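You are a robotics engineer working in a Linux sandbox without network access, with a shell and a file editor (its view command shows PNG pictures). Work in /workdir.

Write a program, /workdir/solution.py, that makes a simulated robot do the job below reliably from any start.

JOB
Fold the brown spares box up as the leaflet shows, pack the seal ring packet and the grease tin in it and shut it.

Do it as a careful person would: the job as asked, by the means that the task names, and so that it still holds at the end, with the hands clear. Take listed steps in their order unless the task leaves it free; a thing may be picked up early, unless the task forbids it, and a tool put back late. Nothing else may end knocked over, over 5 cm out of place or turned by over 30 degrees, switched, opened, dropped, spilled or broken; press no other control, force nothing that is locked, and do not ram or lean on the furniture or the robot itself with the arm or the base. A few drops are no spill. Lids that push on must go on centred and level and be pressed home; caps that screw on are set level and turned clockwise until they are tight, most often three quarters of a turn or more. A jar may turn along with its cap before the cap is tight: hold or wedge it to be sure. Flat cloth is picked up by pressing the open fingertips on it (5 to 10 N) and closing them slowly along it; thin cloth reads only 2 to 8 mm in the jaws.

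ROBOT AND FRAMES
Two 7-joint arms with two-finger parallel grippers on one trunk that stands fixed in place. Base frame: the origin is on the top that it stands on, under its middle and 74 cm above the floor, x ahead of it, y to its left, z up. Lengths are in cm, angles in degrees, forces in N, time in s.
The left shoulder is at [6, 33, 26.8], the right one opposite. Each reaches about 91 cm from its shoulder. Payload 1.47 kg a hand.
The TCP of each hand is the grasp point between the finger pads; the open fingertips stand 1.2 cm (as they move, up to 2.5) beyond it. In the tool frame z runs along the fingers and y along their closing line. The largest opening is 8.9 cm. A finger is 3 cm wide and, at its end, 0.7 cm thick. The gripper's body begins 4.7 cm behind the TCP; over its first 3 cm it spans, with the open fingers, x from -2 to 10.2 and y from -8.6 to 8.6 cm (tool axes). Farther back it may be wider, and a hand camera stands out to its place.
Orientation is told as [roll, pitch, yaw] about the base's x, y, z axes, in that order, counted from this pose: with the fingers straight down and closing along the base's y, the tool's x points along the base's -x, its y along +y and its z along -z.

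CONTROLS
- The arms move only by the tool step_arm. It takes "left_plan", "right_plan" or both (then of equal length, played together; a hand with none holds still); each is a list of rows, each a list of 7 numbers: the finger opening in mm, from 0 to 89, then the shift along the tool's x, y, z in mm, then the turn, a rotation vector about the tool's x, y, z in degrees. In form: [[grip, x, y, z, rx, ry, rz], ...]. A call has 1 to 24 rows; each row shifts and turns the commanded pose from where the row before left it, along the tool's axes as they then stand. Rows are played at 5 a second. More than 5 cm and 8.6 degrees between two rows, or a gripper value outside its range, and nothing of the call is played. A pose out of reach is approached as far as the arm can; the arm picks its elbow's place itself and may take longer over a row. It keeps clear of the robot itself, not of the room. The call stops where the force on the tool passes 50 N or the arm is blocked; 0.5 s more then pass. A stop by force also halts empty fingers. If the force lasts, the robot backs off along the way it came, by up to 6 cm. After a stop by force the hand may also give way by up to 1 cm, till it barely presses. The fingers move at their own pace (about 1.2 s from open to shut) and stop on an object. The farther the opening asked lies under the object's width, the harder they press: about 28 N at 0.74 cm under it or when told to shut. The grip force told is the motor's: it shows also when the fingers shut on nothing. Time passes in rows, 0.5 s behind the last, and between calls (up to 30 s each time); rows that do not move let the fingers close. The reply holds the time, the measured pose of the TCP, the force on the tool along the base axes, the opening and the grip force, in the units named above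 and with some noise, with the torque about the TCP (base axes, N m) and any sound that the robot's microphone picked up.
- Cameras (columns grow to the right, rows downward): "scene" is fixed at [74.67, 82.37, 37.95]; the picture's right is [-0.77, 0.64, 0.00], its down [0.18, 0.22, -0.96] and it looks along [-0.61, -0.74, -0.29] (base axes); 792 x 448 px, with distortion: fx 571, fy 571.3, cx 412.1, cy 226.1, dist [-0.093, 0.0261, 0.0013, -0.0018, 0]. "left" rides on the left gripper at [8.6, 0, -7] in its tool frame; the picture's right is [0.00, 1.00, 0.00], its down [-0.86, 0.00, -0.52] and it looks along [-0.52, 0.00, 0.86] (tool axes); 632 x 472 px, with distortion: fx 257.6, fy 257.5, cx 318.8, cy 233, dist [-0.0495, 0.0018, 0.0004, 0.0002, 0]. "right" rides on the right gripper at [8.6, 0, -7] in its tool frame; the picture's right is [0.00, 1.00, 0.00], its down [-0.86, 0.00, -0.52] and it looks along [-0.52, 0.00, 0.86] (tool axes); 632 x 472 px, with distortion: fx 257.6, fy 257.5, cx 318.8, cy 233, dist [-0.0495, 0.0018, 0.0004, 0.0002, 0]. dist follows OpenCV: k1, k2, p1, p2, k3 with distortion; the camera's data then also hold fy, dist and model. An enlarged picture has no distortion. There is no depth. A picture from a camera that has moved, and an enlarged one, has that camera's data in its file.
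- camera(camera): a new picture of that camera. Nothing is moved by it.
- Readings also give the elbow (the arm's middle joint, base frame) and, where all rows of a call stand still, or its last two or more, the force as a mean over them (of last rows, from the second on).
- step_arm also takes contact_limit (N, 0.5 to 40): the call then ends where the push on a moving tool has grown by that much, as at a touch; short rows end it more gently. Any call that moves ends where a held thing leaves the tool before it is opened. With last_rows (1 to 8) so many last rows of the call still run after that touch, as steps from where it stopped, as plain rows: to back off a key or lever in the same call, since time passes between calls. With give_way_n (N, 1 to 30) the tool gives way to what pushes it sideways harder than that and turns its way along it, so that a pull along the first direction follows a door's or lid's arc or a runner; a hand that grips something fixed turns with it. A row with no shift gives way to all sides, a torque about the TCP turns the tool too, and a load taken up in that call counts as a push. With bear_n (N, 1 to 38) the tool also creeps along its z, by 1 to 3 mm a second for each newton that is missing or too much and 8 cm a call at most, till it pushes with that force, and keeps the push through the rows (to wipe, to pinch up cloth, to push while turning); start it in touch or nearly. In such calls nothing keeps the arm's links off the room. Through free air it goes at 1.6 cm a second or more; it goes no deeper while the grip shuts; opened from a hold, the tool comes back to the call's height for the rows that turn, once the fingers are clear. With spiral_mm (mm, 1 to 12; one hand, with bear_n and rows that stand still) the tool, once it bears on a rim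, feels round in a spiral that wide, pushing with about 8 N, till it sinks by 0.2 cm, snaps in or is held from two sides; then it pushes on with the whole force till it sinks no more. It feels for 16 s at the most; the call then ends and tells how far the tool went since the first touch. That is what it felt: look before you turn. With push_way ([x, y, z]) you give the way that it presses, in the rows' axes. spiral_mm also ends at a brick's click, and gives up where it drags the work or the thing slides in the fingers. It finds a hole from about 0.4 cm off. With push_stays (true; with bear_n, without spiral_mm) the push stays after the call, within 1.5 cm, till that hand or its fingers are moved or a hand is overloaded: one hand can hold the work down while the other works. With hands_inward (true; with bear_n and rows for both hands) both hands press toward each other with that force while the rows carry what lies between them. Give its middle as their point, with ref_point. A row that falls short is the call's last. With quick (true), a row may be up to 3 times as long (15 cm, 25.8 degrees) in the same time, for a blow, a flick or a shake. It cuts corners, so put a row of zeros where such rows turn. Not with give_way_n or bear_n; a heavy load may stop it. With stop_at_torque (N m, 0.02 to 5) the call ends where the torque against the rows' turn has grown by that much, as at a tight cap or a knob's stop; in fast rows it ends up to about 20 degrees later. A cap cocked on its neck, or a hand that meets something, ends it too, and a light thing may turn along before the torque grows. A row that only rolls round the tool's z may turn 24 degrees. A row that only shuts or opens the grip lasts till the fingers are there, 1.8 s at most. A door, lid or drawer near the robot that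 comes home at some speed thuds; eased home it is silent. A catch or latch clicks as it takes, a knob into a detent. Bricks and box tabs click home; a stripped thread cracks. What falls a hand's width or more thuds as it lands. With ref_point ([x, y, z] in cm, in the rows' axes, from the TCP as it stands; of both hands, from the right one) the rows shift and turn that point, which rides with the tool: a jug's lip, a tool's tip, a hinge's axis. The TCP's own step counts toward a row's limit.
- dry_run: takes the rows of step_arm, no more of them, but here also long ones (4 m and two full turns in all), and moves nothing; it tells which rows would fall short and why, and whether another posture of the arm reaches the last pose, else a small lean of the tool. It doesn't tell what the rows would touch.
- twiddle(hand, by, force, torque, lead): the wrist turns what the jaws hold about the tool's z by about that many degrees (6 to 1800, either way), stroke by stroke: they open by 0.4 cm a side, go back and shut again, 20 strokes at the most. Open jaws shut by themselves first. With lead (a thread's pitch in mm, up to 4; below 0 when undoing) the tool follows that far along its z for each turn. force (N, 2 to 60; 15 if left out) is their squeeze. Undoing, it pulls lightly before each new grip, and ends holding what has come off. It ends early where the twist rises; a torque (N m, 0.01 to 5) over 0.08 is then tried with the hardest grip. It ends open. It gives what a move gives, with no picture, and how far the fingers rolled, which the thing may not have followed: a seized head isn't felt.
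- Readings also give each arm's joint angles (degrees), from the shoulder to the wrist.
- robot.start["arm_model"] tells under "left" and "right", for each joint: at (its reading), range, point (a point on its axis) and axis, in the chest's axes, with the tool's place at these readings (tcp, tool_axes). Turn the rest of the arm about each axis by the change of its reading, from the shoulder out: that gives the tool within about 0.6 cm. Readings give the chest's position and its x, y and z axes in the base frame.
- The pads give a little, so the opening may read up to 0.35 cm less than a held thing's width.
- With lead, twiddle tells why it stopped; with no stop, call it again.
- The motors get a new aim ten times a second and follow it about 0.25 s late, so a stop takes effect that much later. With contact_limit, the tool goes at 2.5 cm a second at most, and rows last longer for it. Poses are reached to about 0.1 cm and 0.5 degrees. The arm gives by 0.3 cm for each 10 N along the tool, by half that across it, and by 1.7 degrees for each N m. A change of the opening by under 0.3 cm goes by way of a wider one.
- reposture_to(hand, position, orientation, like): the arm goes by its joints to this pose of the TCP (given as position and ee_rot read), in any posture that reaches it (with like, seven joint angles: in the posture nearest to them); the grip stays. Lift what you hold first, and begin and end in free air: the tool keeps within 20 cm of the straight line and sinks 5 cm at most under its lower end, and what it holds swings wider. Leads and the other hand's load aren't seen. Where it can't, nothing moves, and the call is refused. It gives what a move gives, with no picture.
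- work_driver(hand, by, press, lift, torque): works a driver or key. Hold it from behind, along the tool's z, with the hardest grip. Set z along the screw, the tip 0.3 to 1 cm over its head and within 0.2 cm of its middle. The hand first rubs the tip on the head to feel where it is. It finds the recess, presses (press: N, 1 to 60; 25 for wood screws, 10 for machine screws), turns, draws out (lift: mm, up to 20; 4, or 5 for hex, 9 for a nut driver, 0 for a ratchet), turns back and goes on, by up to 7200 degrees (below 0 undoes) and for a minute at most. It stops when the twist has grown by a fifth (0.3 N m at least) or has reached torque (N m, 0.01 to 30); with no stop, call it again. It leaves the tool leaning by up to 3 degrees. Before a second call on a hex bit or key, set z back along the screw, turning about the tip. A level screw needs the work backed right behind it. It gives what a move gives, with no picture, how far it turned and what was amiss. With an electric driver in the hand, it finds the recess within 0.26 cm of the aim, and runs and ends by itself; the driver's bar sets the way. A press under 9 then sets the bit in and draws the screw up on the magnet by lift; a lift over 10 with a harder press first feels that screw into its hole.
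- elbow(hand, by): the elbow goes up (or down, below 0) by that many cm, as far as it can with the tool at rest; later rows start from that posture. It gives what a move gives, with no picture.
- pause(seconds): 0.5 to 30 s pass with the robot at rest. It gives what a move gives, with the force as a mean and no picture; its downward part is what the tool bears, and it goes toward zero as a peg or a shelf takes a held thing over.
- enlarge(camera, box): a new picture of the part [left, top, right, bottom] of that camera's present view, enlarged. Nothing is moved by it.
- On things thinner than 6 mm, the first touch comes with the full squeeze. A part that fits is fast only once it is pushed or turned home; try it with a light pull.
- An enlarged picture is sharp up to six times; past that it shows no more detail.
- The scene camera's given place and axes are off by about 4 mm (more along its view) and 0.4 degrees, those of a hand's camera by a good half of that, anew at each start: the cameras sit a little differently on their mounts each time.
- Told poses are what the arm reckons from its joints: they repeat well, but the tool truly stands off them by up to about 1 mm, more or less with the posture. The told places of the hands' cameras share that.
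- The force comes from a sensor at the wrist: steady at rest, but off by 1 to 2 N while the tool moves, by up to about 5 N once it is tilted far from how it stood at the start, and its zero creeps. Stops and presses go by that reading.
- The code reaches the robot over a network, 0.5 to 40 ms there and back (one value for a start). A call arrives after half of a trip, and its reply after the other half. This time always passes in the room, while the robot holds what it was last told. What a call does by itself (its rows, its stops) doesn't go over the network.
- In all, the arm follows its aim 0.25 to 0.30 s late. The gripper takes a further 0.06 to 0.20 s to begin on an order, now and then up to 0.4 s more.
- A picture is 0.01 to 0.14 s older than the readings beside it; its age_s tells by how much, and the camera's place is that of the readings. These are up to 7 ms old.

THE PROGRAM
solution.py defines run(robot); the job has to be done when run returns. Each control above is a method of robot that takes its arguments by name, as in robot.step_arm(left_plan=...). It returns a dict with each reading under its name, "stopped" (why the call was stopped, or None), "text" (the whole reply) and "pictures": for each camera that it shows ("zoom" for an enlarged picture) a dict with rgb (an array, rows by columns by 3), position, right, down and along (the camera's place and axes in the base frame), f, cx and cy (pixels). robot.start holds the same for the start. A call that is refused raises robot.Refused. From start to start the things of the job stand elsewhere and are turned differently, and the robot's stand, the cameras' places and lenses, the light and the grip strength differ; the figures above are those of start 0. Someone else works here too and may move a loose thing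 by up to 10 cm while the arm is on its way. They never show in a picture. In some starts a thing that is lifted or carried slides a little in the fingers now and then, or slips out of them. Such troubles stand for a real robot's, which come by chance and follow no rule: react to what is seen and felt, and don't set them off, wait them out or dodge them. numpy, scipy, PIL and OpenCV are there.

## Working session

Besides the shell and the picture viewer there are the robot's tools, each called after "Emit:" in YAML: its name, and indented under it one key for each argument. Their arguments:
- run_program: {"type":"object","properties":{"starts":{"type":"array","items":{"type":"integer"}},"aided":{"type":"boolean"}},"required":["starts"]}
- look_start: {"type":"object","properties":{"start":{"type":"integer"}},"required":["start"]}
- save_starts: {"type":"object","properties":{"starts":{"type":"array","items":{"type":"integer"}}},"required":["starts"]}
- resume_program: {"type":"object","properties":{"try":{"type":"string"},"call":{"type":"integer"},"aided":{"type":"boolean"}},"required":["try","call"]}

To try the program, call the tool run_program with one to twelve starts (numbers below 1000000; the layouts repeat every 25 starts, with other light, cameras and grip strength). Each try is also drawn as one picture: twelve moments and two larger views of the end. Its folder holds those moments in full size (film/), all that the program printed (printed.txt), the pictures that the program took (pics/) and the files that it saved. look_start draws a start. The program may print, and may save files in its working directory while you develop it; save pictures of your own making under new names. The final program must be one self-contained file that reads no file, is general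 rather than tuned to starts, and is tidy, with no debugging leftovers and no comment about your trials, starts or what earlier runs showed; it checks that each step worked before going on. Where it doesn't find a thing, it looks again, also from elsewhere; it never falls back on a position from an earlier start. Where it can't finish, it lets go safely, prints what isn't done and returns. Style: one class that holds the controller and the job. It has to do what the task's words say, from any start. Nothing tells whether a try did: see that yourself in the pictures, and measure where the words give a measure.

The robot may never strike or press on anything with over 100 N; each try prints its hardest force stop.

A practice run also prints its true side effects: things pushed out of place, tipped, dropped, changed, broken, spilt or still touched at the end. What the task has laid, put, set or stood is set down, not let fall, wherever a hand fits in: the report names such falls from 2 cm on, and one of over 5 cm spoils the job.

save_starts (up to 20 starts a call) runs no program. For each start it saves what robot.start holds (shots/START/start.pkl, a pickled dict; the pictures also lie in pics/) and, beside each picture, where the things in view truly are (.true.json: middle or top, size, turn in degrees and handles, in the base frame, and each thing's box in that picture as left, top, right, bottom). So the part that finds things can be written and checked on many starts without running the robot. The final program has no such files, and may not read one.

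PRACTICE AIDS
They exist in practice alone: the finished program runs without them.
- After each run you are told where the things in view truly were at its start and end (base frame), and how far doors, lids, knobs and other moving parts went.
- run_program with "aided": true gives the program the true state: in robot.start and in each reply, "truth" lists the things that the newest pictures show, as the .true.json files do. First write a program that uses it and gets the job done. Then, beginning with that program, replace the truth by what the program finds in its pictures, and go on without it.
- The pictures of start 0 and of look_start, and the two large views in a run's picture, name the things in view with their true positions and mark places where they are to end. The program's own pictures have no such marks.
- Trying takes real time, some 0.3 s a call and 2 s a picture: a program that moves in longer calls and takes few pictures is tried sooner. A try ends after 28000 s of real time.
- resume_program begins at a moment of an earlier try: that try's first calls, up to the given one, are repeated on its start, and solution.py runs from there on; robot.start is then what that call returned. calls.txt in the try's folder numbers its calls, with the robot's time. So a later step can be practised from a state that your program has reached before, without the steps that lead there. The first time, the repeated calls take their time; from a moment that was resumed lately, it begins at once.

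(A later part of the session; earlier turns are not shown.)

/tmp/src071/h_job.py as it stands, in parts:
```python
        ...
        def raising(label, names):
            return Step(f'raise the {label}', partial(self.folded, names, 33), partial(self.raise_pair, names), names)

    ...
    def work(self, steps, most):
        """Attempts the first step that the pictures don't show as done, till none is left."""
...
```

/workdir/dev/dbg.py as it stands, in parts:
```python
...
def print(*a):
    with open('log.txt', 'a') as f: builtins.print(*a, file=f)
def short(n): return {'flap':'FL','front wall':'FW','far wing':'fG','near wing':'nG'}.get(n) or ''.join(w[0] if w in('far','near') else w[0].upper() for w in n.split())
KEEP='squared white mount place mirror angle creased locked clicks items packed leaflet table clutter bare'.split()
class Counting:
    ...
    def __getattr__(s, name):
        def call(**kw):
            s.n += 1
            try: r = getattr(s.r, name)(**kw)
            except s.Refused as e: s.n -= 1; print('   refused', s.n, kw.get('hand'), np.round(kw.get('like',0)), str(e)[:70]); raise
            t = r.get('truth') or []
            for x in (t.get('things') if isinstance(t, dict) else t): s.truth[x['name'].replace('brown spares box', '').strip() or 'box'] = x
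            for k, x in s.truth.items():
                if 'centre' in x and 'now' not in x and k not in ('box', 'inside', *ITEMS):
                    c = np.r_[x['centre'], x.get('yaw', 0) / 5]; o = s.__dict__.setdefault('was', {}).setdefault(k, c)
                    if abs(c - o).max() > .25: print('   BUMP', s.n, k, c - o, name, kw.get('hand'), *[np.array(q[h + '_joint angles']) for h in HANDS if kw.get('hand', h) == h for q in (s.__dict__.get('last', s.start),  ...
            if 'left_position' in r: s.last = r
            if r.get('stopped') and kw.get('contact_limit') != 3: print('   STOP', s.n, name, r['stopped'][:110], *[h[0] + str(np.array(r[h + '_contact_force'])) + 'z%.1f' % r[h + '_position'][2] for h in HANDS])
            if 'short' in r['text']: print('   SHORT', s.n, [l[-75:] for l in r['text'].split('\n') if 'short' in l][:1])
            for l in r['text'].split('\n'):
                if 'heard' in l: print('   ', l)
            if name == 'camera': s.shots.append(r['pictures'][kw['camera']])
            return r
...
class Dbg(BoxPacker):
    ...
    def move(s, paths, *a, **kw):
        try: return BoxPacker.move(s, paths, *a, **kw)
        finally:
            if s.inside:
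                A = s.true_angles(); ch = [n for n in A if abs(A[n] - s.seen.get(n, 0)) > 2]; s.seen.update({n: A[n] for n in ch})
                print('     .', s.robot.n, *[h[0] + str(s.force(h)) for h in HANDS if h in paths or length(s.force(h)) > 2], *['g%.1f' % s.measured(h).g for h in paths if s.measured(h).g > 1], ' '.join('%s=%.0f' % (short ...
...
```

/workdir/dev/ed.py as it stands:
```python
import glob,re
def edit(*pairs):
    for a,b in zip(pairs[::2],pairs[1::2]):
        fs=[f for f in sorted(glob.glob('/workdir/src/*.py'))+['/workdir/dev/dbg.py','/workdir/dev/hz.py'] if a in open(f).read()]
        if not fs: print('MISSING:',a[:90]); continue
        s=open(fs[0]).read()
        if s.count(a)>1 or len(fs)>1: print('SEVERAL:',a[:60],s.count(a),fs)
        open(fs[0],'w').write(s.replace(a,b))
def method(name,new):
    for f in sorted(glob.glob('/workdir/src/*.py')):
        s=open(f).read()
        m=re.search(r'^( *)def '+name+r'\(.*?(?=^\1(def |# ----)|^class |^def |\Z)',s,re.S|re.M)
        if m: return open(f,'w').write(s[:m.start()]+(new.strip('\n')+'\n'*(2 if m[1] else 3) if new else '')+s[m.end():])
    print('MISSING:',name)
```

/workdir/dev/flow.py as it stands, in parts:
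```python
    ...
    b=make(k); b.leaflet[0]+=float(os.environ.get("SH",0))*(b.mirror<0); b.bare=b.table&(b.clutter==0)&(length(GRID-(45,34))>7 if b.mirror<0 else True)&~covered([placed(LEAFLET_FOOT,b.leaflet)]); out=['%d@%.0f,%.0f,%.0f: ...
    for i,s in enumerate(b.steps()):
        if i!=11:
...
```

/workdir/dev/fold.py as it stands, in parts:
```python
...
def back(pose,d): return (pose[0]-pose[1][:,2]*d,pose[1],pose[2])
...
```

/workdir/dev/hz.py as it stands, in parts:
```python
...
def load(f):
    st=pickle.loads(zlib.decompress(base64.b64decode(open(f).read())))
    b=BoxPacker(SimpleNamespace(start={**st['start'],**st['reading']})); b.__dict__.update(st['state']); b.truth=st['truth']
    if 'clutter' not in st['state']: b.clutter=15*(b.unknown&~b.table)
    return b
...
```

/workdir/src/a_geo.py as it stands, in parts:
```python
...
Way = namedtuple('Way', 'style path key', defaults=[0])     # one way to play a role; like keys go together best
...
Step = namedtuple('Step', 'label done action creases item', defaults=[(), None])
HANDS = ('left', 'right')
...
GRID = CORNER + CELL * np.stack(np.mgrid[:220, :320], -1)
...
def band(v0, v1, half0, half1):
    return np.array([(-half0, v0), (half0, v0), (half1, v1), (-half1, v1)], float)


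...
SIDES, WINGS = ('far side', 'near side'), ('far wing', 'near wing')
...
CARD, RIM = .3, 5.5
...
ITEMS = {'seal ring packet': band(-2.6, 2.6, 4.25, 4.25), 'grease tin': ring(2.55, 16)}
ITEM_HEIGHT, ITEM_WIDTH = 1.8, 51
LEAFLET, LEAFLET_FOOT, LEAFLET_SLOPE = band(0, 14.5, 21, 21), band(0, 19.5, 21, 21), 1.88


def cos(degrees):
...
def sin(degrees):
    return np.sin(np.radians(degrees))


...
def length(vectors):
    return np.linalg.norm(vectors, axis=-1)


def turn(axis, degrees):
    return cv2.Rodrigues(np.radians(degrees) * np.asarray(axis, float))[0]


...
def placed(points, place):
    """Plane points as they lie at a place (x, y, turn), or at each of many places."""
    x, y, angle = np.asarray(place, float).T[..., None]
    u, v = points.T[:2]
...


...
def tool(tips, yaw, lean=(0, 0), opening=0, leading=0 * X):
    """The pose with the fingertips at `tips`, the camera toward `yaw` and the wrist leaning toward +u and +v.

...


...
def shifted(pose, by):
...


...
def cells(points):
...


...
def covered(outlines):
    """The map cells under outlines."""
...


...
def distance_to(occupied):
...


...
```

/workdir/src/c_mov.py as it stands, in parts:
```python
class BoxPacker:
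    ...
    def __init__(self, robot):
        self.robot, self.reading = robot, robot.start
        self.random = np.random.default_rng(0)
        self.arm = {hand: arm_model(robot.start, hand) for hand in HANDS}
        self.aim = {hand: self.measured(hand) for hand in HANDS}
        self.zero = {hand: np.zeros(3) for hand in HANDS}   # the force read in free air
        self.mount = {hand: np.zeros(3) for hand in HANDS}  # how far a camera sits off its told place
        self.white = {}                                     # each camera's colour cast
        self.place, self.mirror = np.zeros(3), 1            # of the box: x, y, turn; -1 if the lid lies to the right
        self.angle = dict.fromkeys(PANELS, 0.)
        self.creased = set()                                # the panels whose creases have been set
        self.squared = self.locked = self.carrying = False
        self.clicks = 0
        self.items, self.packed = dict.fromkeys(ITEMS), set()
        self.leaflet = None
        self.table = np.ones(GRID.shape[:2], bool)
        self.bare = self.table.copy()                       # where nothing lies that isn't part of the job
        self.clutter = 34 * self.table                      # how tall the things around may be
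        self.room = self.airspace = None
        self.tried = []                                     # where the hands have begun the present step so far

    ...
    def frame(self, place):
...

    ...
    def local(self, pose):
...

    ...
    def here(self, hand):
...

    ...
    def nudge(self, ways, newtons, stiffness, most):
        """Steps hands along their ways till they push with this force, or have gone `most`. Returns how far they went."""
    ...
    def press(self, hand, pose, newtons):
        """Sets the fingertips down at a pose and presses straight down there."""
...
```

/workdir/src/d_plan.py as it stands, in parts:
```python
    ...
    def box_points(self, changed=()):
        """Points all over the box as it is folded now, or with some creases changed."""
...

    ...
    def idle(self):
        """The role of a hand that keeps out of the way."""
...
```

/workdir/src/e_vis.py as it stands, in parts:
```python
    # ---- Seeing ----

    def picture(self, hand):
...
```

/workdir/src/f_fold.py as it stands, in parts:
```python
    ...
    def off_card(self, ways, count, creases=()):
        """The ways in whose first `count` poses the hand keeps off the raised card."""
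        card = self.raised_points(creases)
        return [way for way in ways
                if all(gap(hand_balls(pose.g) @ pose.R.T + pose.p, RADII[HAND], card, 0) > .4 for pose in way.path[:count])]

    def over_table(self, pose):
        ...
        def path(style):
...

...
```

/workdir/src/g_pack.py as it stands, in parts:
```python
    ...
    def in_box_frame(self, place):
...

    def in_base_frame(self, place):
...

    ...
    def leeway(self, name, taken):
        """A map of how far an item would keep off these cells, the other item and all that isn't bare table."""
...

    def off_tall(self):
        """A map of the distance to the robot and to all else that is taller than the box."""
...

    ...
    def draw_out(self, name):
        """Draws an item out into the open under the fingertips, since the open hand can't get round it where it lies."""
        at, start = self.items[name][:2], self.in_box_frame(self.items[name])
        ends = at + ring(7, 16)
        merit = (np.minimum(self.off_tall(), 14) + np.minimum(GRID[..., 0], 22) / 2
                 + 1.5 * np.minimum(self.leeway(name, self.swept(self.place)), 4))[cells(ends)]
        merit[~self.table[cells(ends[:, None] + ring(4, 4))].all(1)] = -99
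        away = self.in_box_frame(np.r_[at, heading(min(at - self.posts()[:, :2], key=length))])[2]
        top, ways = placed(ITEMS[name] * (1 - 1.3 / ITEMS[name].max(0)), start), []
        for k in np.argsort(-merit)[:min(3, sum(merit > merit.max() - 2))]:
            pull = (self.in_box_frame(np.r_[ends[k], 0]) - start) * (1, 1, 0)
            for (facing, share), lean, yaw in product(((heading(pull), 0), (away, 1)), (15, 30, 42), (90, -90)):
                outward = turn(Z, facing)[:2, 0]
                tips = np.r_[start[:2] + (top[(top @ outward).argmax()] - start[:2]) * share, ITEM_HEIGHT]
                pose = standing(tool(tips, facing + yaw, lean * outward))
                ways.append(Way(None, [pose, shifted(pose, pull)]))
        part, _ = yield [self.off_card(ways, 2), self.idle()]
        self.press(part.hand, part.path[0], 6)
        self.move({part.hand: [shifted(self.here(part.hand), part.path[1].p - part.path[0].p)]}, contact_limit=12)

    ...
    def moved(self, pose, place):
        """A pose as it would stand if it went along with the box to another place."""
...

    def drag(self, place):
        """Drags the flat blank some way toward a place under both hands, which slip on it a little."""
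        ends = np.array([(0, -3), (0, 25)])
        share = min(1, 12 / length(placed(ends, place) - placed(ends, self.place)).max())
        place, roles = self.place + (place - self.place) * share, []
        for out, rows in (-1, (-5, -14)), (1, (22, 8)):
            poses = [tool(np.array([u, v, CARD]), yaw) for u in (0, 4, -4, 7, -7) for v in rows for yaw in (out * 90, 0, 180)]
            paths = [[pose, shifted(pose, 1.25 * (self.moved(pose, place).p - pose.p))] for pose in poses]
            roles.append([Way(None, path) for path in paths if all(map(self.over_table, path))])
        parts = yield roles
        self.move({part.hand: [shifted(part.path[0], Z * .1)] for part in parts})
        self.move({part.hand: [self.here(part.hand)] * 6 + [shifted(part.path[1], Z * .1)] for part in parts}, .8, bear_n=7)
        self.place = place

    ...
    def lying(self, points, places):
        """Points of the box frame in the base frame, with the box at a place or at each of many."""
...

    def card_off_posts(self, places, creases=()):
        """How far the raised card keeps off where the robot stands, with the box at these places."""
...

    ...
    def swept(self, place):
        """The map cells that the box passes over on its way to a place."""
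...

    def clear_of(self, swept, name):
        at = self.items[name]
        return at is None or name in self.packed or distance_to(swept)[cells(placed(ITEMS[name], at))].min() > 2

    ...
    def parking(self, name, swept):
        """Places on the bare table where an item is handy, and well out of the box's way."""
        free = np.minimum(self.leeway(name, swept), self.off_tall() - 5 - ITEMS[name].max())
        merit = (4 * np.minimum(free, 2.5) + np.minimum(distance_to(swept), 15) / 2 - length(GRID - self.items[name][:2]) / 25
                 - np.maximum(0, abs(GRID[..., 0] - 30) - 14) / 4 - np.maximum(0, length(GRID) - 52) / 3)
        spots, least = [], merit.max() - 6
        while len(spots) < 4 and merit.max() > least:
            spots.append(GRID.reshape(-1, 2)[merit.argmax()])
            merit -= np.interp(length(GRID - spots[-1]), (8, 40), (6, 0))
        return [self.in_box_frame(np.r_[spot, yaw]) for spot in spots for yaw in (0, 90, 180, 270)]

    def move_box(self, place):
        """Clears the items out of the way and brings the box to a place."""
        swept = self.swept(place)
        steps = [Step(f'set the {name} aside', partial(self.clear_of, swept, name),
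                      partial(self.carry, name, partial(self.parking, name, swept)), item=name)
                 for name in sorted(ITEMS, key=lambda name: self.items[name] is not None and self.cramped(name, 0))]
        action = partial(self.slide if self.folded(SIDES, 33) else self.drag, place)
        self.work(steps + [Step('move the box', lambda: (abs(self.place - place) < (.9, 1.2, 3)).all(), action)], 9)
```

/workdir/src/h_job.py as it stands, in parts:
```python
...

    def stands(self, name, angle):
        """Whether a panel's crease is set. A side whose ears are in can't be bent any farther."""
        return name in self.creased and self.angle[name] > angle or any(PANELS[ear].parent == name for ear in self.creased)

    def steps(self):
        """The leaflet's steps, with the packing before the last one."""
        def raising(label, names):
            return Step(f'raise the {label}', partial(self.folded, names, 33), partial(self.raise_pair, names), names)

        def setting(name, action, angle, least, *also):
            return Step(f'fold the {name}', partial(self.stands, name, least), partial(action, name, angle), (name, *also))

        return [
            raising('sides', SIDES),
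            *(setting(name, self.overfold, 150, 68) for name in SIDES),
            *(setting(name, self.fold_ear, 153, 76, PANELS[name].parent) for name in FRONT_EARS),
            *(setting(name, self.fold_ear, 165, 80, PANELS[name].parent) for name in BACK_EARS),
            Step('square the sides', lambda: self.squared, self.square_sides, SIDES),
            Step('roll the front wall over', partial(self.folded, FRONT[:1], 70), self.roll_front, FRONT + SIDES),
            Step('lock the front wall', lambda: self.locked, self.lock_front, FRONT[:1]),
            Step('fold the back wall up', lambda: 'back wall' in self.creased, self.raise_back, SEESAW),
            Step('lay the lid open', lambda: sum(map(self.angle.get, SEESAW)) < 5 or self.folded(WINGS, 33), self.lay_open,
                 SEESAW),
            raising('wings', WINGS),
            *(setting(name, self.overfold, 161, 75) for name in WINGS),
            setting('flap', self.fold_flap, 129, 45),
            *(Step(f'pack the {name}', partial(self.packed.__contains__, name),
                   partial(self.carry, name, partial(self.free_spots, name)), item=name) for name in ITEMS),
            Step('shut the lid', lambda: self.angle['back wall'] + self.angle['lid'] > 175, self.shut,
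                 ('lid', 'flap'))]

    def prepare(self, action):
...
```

View /tmp/a.png

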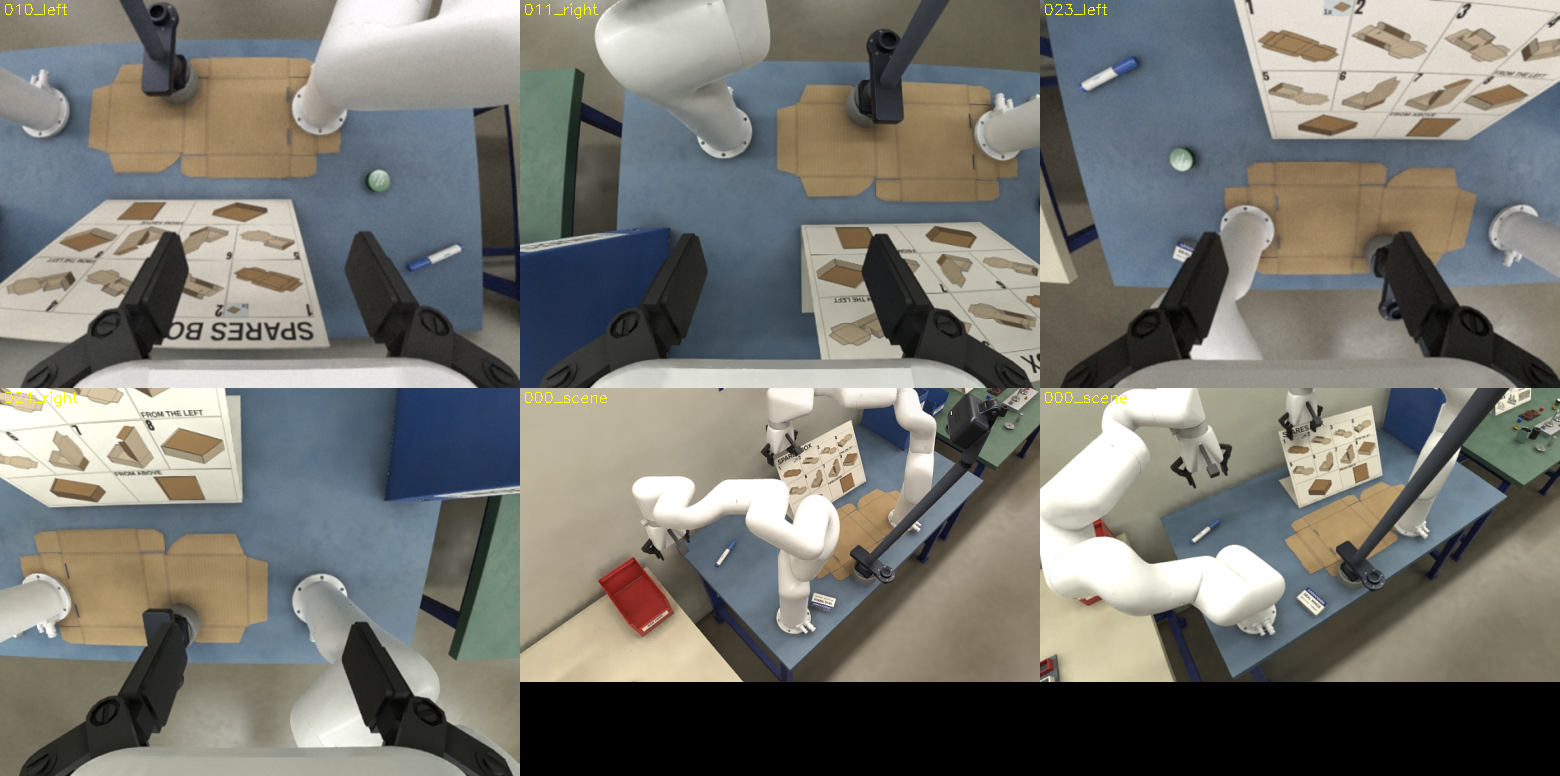

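```bash
cd /workdir && cat > /tmp/e.py <<'E'
exec(open('dev/ed.py').read())
edit('''        part, _ = yield [self.off_card(ways, 2), self.idle()]
        self.press(part.hand, part.path[0], 6)
''','''        return self.draw(self.off_card(ways, 2), 6)

    def draw(self, ways, newtons):
        """Presses the fingertips on something and draws it along."""
        part, _ = yield [ways, self.idle()]
        self.press(part.hand, part.path[0], newtons)
''',
"        self.leaflet = None\n","        self.leaflet = self.leaflet_home = None             # where it stands, and where it stood if it was set back\n",
"LEAFLET, LEAFLET_FOOT, LEAFLET_SLOPE = band(0, 14.5, 21, 21), band(0, 19.5, 21, 21), 1.88\n",
"LEAFLET, LEAFLET_FOOT, LEAFLET_SLOPE = band(0, 14.5, 21, 21), band(0, 19.5, 21, 21), 1.88\nWORK_DEPTH = 33.5  # how much free table the blank needs ahead of the robot\n",
'''    # ---- Seeing ----
''','''    # ---- Moving the leaflet ----

    def setback(self):
        """How far the leaflet should go back, if it leaves the blank no room and the table lets it."""
        if self.leaflet is None or sin(self.leaflet[2]) > 0 or self.is_shut():
            return 0
        missing = WORK_DEPTH - self.leaflet[:2] @ turn(Z, self.leaflet[2])[:2, 1]
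        behind = GRID[self.table][:, 0].max() - placed(LEAFLET_FOOT, self.leaflet)[:, 0].max()
        return min(missing + 4, behind - 1.5) * (missing > 0)

    def shift_leaflet(self, by):
        """Takes the leaflet's stand between both hands and slides it."""
        def pose(side, yaw, lean):
            outward = side * turn(Z, self.leaflet[2])[:2, 0]
            tips = np.r_[placed(np.array([(23.7 * side, 1.5)]), self.leaflet)[0], 2]
            return self.local(tool(tips, self.leaflet[2] + yaw, lean * outward))

        along, shift = np.array([turn(Z, self.leaflet[2])[:, 0], by * (1, 1, 0)]) @ self.frame(self.place)[0]
        parts = yield [[Way(-side * along, [beside, shifted(beside, shift + 6 * side * along)])
                        for lean in (20, 30) for yaw in (-90, 90) for beside in [pose(side, yaw, lean)]] for side in (1, -1)]
        inward = {part.hand: part.style for part in parts}
        if self.leaflet_home is None:
            self.leaflet_home = self.leaflet
        if not self.move({hand: [shifted(self.here(hand), 3 * way)] for hand, way in inward.items()}, .15, contact_limit=3):
            raise RuntimeError('the stand was not felt')
        self.nudge(inward, 4, 19, 1.2)
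        self.move({hand: [shifted(self.here(hand), shift)] for hand in HANDS}, contact_limit=10)
        self.leaflet = self.leaflet + by * (1, 1, 0)
        self.move({hand: [shifted(self.here(hand), -2.5 * way)] for hand, way in inward.items()}, 1)

    def out_of_the_way(self):
        """The nearest place of the shut box that leaves room to put the leaflet back."""
        if self.leaflet_home is None:
            return self.place
        places = self.place + sorted(product(range(-15, 1), range(-15, 16, 3), [0]), key=length)
        off_stand = distance_to(covered([placed(LEAFLET_FOOT, self.leaflet_home)]))
        room = off_stand[cells(self.lying(self.box_points(), places))].min(1)
        return places[np.minimum(room, self.card_off_posts(places)).clip(max=2).argmax()]

    def make_way(self):
        """Draws the shut box out of the leaflet's way."""
        place, poses = self.out_of_the_way(), [tool(Z * (RIM - .2), yaw) for yaw in range(0, 360, 90)]
        yield from self.draw([Way(None, [pose, self.moved(pose, place)]) for pose in poses], 5)
        self.place = place

    # ---- Seeing ----
''',
'''    def stands(self, name, angle):''','''    def is_shut(self):
        return self.angle['back wall'] + self.angle['lid'] > 175

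    def stands(self, name, angle):''',
'''        return [
            raising('sides', SIDES),''','''        return [
            Step('set the leaflet back', lambda: self.setback() < 2, lambda: self.shift_leaflet(X * self.setback())),
            raising('sides', SIDES),''',
'''            Step('shut the lid', lambda: self.angle['back wall'] + self.angle['lid'] > 175, self.shut,
                 ('lid', 'flap'))]
''','''            Step('shut the lid', self.is_shut, self.shut, ('lid', 'flap')),
            Step('make way for the leaflet', lambda: length(self.out_of_the_way() - self.place) < 1.5, self.make_way),
            Step('put the leaflet back', lambda: self.leaflet_home is None or length((self.leaflet_home - self.leaflet)[:2]) < 2.5,
                 lambda: self.shift_leaflet(self.leaflet_home - self.leaflet))]
''')
E
python3 /tmp/e.py; sed -i "s/packed leaflet table/packed leaflet leaflet_home table/" dev/dbg.py; sed -i 's/enumerate(b.steps())/enumerate(b.steps()[1:-2])/' dev/flow.py dev/hz.py; grep -n "Moving the leaflet" src/*; bash dev/mk; SH=9.5 timeout 500 python3 dev/flow.py 24 2>&1 | tail -3
```

```text
src/e_vis.py:1:    # ---- Moving the leaflet ----
24@8,17,180: [18,-12,168;-2.2] R S s1.4 [24,0,180;1.5] E [21,0,180;0.7] e B1.4 b Q F1.4 L [24,6,174;1.6] K W [24,9,168;2.8] G0.8 g [24,9,186;2.8] f1.0 {s2.8} p t h 51s
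```

Emit:
run_program:
  starts: [49,68]
  aided: true

```text
start 49: the program ran to its end; ended at 1765 s after 1005 calls; force stops 1, the hardest at 50 N; side effects: none; picture: runs/075_start49/film.png
truly, at the start (base frame, cm): brown spares box middle [7.6, 16.8, 0.2], turned -180.0 degrees; seal ring packet middle [-0.6, 46.9, 0.9], turned -115.0 degrees; brown spares box inside top [7.6, 16.6, 0.3], turned -180.0 degrees; grease tin middle [22.7, 45.8, 0.9], turned -28.0 degrees; leaflet middle [36.7, 5.4, 13.3], turned -90.0 degrees; brown spares box left back ear middle [19.4, 4.5, 0.2], turned to 0.0 degrees (shut 90.0, open 0.0); brown spares box left side middle [19.4, 16.8, 0.2], turned to 0.0 degrees (shut 90.0, open 0.0); brown spares box left lid wing middle [18.4, -7.7, 0.2], turned to 0.0 degrees (shut 90.0, open 0.0); brown spares box left front ear middle [19.4, 29.0, 0.2], turned to -0.0 degrees (shut 90.0, open 0.0)
truly, at the end (base frame, cm): brown spares box inside top [16.8, 12.4, 0.3], turned -179.0 degrees; brown spares box wall top middle [16.6, 21.9, 5.5], turned to 81.1 degrees (shut 90.0, open 0.0); brown spares box lid middle [16.8, 11.9, 5.1], turned to 94.3 degrees (shut 90.0, open 0.0); brown spares box inner wall middle [16.6, 21.5, 2.9], turned to 98.0 degrees (shut 90.0, open 0.0); brown spares box front wall middle [16.6, 22.2, 2.8], turned to 89.5 degrees (shut 90.0, open 0.0); brown spares box lid flap middle [16.6, 21.1, 2.6], turned to 85.5 degrees (shut 90.0, open 0.0); brown spares box right lid wing middle [8.1, 12.0, 3.0], turned to 89.7 degrees (shut 90.0, open 0.0); brown spares box right side middle [7.6, 12.4, 2.8], turned to 89.8 degrees (shut 90.0, open 0.0); brown spares box left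 front ear middle [22.8, 22.0, 2.8], turned to 89.6 degrees (shut 90.0, open 0.0); brown spares box back wall middle [17.0, 2.8, 2.8], turned to 87.8 degrees (shut 90.0, open 0.0); brown spares box left lid wing middle [25.3, 12.3, 3.0], turned to 94.8 degrees (shut 90.0, open 0.0); brown spares box left side middle [25.9, 12.8, 2.8], turned to 89.6 degrees (shut 90.0, open 0.0); leaflet middle [36.9, 5.4, 13.3], turned -90.0 degrees
truly, parts that move: brown spares box left back ear turns from 90 (shut) to 0 (open) degrees: 0 at the start, -25.7 to 160.6 on the way, 89.5 at the end; brown spares box left side turns from 90 (shut) to 0 (open) degrees: 0 at the start, 0 to 145.6 on the way, 89.6 at the end; brown spares box left lid wing turns from 90 (shut) to 0 (open) degrees: 0 at the start, 0 to 161.5 on the way, 94.8 at the end; brown spares box left front ear turns from 90 (shut) to 0 (open) degrees: -0 at the start, -25.7 to 156.5 on the way, 89.6 at the end; brown spares box front wall turns from 90 (shut) to 0 (open) degrees: -0 at the start, -0 to 90.5 on the way, 89.5 at the end; brown spares box lid flap turns from 90 (shut) to 0 (open) degrees: 0 at the start, 0 to 126.5 on the way, 85.5 at the end; brown spares box lid turns from 90 (shut) to 0 (open) degrees: 0 at the start, -3.1 to 94.3 on the way, 94.3 at the end; brown spares box wall top turns from 90 (shut) to 0 (open) degrees: -0 at the start, -0 to 96.4 on the way, 81.1 at the end

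start 68: the program ran to its end; ended at 248 s after 150 calls; force stops 0; side effects: none; picture: runs/075_start68/film.png
truly, at the start (base frame, cm): brown spares box middle [15.2, -12.4, 0.2], turned -177.0 degrees; seal ring packet middle [2.4, 15.1, 0.9], turned -104.0 degrees; brown spares box inside top [15.2, -12.5, 0.3], turned -177.0 degrees; grease tin middle [14.4, 15.6, 0.9], turned -158.0 degrees; leaflet middle [44.1, -8.8, 13.3], turned -102.0 degrees; brown spares box left back ear middle [27.6, -24.0, 0.2], turned to 0.0 degrees (shut 90.0, open 0.0); brown spares box left side middle [27.0, -11.8, 0.2], turned to 0.0 degrees (shut 90.0, open 0.0); brown spares box left front ear middle [26.4, 0.4, 0.2], turned to -0.0 degrees (shut 90.0, open 0.0); marker pen middle [45.0, 34.0, 0.9], turned -70.0 degrees; brown spares box left lid wing middle [27.2, -36.3, 0.2], turned to 0.0 degrees (shut 90.0, open 0.0); brown spares box back wall middle [15.8, -24.7, 0.2], turned to -0.0 degrees (shut 90.0, open 0.0); brown spares box inner wall middle [14.3, 5.9, 0.2], turned to -0.0 degrees (shut 90.0, open 0.0); brown spares box wall top middle [14.4, 2.9, 0.2], turned to -0.0 degrees (shut 90.0, open 0.0); brown spares box front wall middle [14.6, -0.1, 0.2], turned to -0.0 degrees (shut 90.0, open 0.0); brown spares box lid middle [16.4, -36.5, 0.2], turned to 0.0 degrees (shut 90.0, open 0.0)
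truly, at the end (base frame, cm): brown spares box middle [15.2, -12.4, 0.2], turned -177.0 degrees; seal ring packet middle [40.6, 28.5, 0.9], turned -90.0 degrees; brown spares box inside top [15.2, -12.5, 0.3], turned -177.0 degrees; grease tin middle [38.2, 36.9, 0.9], turned -163.0 degrees; leaflet middle [44.1, -8.8, 13.3], turned -102.0 degrees; brown spares box lid middle [16.4, -36.5, 0.2], turned to 0.0 degrees (shut 90.0, open 0.0); brown spares box left front ear middle [26.4, 0.4, 0.2], turned to -0.0 degrees (shut 90.0, open 0.0); brown spares box left side middle [27.0, -11.8, 0.2], turned to 0.0 degrees (shut 90.0, open 0.0); brown spares box left lid wing middle [27.2, -36.3, 0.2], turned to 0.0 degrees (shut 90.0, open 0.0); brown spares box back wall middle [15.8, -24.7, 0.2], turned to -0.0 degrees (shut 90.0, open 0.0); brown spares box right lid wing middle [5.6, -37.4, 0.2], turned to 0.0 degrees (shut 90.0, open 0.0); brown spares box left back ear middle [27.6, -24.0, 0.2], turned to 0.0 degrees (shut 90.0, open 0.0); brown spares box lid flap middle [16.9, -47.8, 0.2], turned to 0.0 degrees (shut 90.0, open 0.0); brown spares box front wall middle [14.6, -0.1, 0.2], turned to -0.0 degrees (shut 90.0, open 0.0); brown spares box right back ear middle [4.0, -25.2, 0.2], turned to 0.0 degrees (shut 90.0, open 0.0); brown spares box wall top middle [14.4, 2.9, 0.2], turned to -0.0 degrees (shut 90.0, open 0.0)
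truly, parts that move: brown spares box left back ear turns from 90 (shut) to 0 (open) degrees: 0 at the start, 0 to 0 on the way, 0 at the end; brown spares box left side turns from 90 (shut) to 0 (open) degrees: 0 at the start, 0 to 0 on the way, 0 at the end; brown spares box left front ear turns from 90 (shut) to 0 (open) degrees: -0 at the start, -0 to -0 on the way, -0 at the end; brown spares box left lid wing turns from 90 (shut) to 0 (open) degrees: 0 at the start, 0 to 0 on the way, 0 at the end; brown spares box back wall turns from 90 (shut) to 0 (open) degrees: -0 at the start, -0 to -0 on the way, -0 at the end; brown spares box inner wall turns from 90 (shut) to 0 (open) degrees: -0 at the start, -0 to -0 on the way, -0 at the end; brown spares box wall top turns from 90 (shut) to 0 (open) degrees: -0 at the start, -0 to -0 on the way, -0 at the end; brown spares box front wall turns from 90 (shut) to 0 (open) degrees: -0 at the start, -0 to -0 on the way, -0 at the end
```

```bash
cd /workdir && dev/c 075 49,68 | cut -c1-260; grep -A2 "passed its" runs/075_start49/log.txt | cut -c1-200; grep "room.*->" runs/075_start68/log.txt; grep "^table" runs/075_start68/log.txt | cut -c1-200
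```

```text
== 49 #18 @8,17,180 s? 
set leaflet back: rf BLOCK24 BUMP 35 leaflet [0. 0.4 0. 0.] step_arm [84.6 -60.3 -90.9 149.8 132.8 -43.5 -146.] [87.6 - BUMP 38 leaflet [9.5 0. 0. 0.] step_arm [87.8 -58.3 -89.9 151.2 132.8 -40.4 -141.7] [104.8 #50 s? 
move box: #69 s? disturbed 59 [0. -0.1 0.] rf !the arms find no way there. #85 s? 
move box: r-1.7 SHORT 93 ["ow 2: the arm would meet the robots body; short by 2.6 cm and 0.0 degrees)"] !an arm fell short. rf rf rf rf rf rf rf #111 s? 
move box: r-0.8 #132 @12,8,179 s? 
move box: r-0.1 FORCE142 !stopped in row 10 (left hand): the force on the tool passed  #150 @13,7,179 s? 
move box: #174 @17,-2,176 s? 
move box: rf #205 @20,-9,172 s? r1.4 #235 fS=50/53 nS=50/50 s? 
far side: #268 fS=85/85 fFE=0/-11 fBE=0/-11 s? 
near side: #292 nS=83/85 nFE=0/-10 nBE=0/-10 s? 
move box: r0.7 #310 @24,3,180 s? rf #343 @25,2,177 nS=76/75 nFE=94/93 s? 
move box: #370 @20,6,186 nS=76/85 s? #404 fS=84/81 fFE=89/89 s? 
far back ear: r1.2 #429 fS=91/86 fBE=96/92 s? 
near back ear: #457 nS=78/79 nBE=96/94 s? 
square sides: #482 nS=87/86 s? 
roll front wall over: #534 FW=90/90 WT=90/76 IW=90/104 fS=90/89 nS=88/89 nFE=90/90 s? 
lock front wall: (click, click) #564 WT=90/81 IW=90/98 s? 
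back wall up: #617 s? 
move box: #639 @21,9,180 s? r1.1 #673 BW=2/4 fG=52/53 nG=50/51 s? 
far wing: #700 fG=96/95 s? 
near wing: #727 nG=93/94 s? 
move box: #746 @25,12,180 s? #775 FL=71/72 nG=93/90 s? 
pack packet: disturbed 818 [0. 0. 0.] #853 
pack packet: touch866 The seal ring packet touched something on its way down. #875 
pack tin: disturbed 886 [0. 0. 0.] [4.9 1.1 5.] #908 
make way for leaflet: #972 @17,12,181 s[8. -0.4] g[7.9 -0.5] 
put leaflet back: BUMP 983 leaflet [0.1 -0.4 0. 0.] step_arm [74.2 -96.2 -90.5 151.6 -79.6 80.8 45.5] [77.4  BUMP 985 leaflet [-9.4 0. 0. 0.] step_arm [77.5 -95.4 -90.7 151.9 -80.5 79.4 49.1] [54.3 - leaflet err? [0. -1. 2.] #994 s[8. -0.4] g[7.9 -0.5] The box
== 68 #16 @15,-12,183 
set packet aside: #150 s[0.1 0.7] g[0.2 0.9] END t248 real 188 cpu 28
   STOP 142 step_arm stopped in row 10 (left hand): the force on the tool passed its limit at 50 N (the readings are from after the l[-0.2  0.3  0.5]z2.8 r[-0.2 -0.1  0.2]z2.7
     . 142 l[0.3 0.1 1.1] r[0.  0.2 0.2]  [ 0.5 -1.2  0.1]
Trying to move the box: stopped in row 10 (left hand): the force on the tool passed its limit at 50 N (the readings are from after the stop); the commanded pose is now the measured one.
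  #150 t301 [ 12.7   7.1 178.6] err [ 0.   0.  -0.3]  s?
MOVE THE BOX
  room -9.0 ->  [ 18.5  12.  144. ] 2.6 6s
table [ -7. -80.] [62.  47.5] leaflet [ 35.  -6. 258.] [array([ 2.1, 15.4, 76.5]), array([14.2, 15.9,  5. ])]
```

```bash
cd /workdir && bash dev/l 075_start68 | cut -c1-150 | tail -24; dev/f 075_start49 "PACK THE SEAL" 2 12; cat runs/075_start49/log.txt | grep -A1 "STOP 24" | cut -c1-250
```

```text
table [-7. -80.] [62. 47.5] leaflet [35. -6. 258.] [array([2.1, 15.4, 76.5]), array([14.2, 15.9, 5.])]
  #16 t21 [15.2 -12.2 183.] err [-0. 0.2 0.1] 
RAISE THE SIDES
  room -9.0 -> [18.5 12. 144.] 2.6 6s
SET THE GREASE TIN ASIDE
  room 2.2 [(l, array([25.3, -47.9, 3.])), (r)]
  #39 t66 [15.2 -12.2 183.] err [-0. 0.2 0.1] 
SET THE SEAL RING PACKET ASIDE
  room 1.4 [(r), (l)]
  #62 t104 [15.2 -12.1 183.] err [-0. 0.2 0.1] g[0.2 0.8]
SET THE SEAL RING PACKET ASIDE
  room 1.5 [(r, array([26.9, -40.3, -87.])), (l)]
  #84 t145 [15.3 -12.2 183.] err [0. 0.2 0.1] 
SET THE SEAL RING PACKET ASIDE
  room 2.8 [(l, array([27.4, -39.8, -87.])), (r)]
  #106 t179 [15.3 -12.1 182.9] err [0. 0.2 0.] 
SET THE SEAL RING PACKET ASIDE
  room 2.8 [(l, array([27.3, -39.8, -87.1])), (r)]
  #128 t212 [15.3 -12.2 182.9] err [0. 0.2 0.] s[0.1 0.5]
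SET THE SEAL RING PACKET ASIDE
  room 2.8 [(l, array([27.3, -39.9, -87.1])), (r)]
  #150 t248 [15.2 -12.1 183.] err [-0. 0.3 0.1] s[0.1 0.7] g[0.2 0.9]
END t248 real 188 cpu 28
PACK THE SEAL RING PACKET
  disturbed 818 [0. 0. 0.] None
  room 2.8 [(l), (r)]
844 l[-0. -0.2 0.1] [-0.1 0. 0.1]
845 l[-0.2 -0.2 2.7] [-0.1 0. 0.1]
846 l[-0.2 -0.1 6.] [-0.1 0. 0.1]
847 l[-1.4 0.6 5.7] [-0.1 0. 0.1]
  #853 t1520 [24.8 12.1 179.8] err [0.1 -0. -0.2] 
PACK THE SEAL RING PACKET
  room 2.4 [(l, array([-3., -2., 180.])), (r)]
862 l[0.1 -0.1 0.1] g75.9 [-0.1 0. 0.2]
863 l[0.2 -0.1 0.6] g51.3 [-0.1 0. 0.2]
   STOP 24 reposture_to stopped (right hand): the arm was blocked; the commanded pose is now the measured one l[ 0.5  0.7 -0.1]z10.2 r[-0.7  1.1 -0.1]z40.7
  room 2.0 [('r', array([ 0., -1., -0.])), ('l', array([-0.,  1.,  0.]))]
```

```bash
cd /workdir && cat > /tmp/e.py <<'E'
exec(open('dev/ed.py').read())
edit("for u in (0, 4, -4, 7, -7) for v in rows","for u in (0, 4, -4, 7, -7, 11) for v in rows",
"distance_to(swept)[cells(placed(ITEMS[name], at))].min() > 2","distance_to(swept)[cells(placed(ITEMS[name], at))].min() > 1.2",
"merit = (4 * np.minimum(free, 2.5) + np.minimum","merit = (8 * np.minimum(free, 2.5) + np.minimum",
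'''        self.work(steps + [Step('move the box', lambda: (abs(self.place - place) < (.9, 1.2, 3)).all(), action)], 9)
''','''        self.work(steps + [Step('move the box', lambda: (abs(self.place - place) < (.9, 1.2, 3)).all(), action)], 10)
''')
s=open('dev/dbg.py').read()
s=s.replace("for h in HANDS])\n            if 'short'","for h in HANDS], *([np.array(r[kw['hand'] + '_joint angles']), np.array(kw['like'])] if 'like' in kw else []))\n            if 'short'")
open('dev/dbg.py','w').write(s)
E
python3 /tmp/e.py; grep -c "kw\['like'\]" dev/dbg.py; cat > /tmp/q.py <<'E'
exec(open('dev/hz.py').read())
b=load('runs/075_start68/s62.st'); sw=b.swept(np.array([18.5,12,144])); n='seal ring packet'
for s in b.parking(n,sw)[::4]:
    p=b.in_base_frame(s); print(p, b.leeway(n,sw)[cells(p)], b.off_tall()[cells(p)])
im=np.dstack([sw*255,b.table*100,~b.bare*255]).astype('u1'); cv2.imwrite('/tmp/a.png',cv2.resize(im[::-1,::-1],None,fx=2,fy=2,interpolation=0))
E
python3 /tmp/q.py
```

```text
1
[ 39.5 -41.   -0. ] 2.75 12.093386622447824
[ 16. -65.  -0.] 10.463938969562161 17.867568385205637
```

View /tmp/a.png

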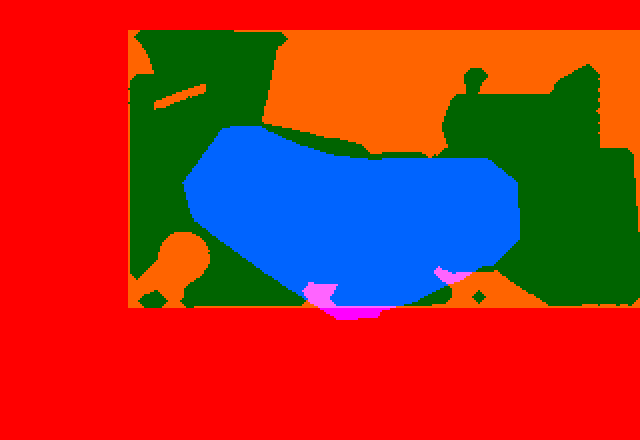

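```bash
cd /workdir && cat > /tmp/e.py <<'E'
exec(open('dev/ed.py').read())
method('parking','''    def parking(self, name, swept):
        """Places on the bare table where an item is handy, and well out of the box's way."""
        merit = (12 * self.leeway(name, swept).clip(max=2.5) + 4 * (self.off_tall() - ITEMS[name].max()).clip(max=7.5)
                 + distance_to(swept).clip(max=15) / 2 - length(GRID - self.items[name][:2]) / 25
                 - abs(GRID[..., 0] - 30).clip(14) / 4 - length(GRID).clip(52) / 3)
        spots, least = [], merit.max() - 6
        while len(spots) < 4 and merit.max() > least:
            spots.append(GRID.reshape(-1, 2)[merit.argmax()])
            merit -= np.interp(length(GRID - spots[-1]), (8, 40), (6, 0))
        return [self.in_box_frame(np.r_[spot, yaw]) for spot in spots for yaw in (0, 90, 180, 270)]
''')
E
python3 /tmp/e.py; python3 /tmp/q.py; bash dev/mk; cp -r src /tmp/src076
```

```text
[ 39.5 -41.   -0. ] 2.75 12.093386622447824
[ 16. -65.  -0.] 10.463938969562161 17.867568385205637
```

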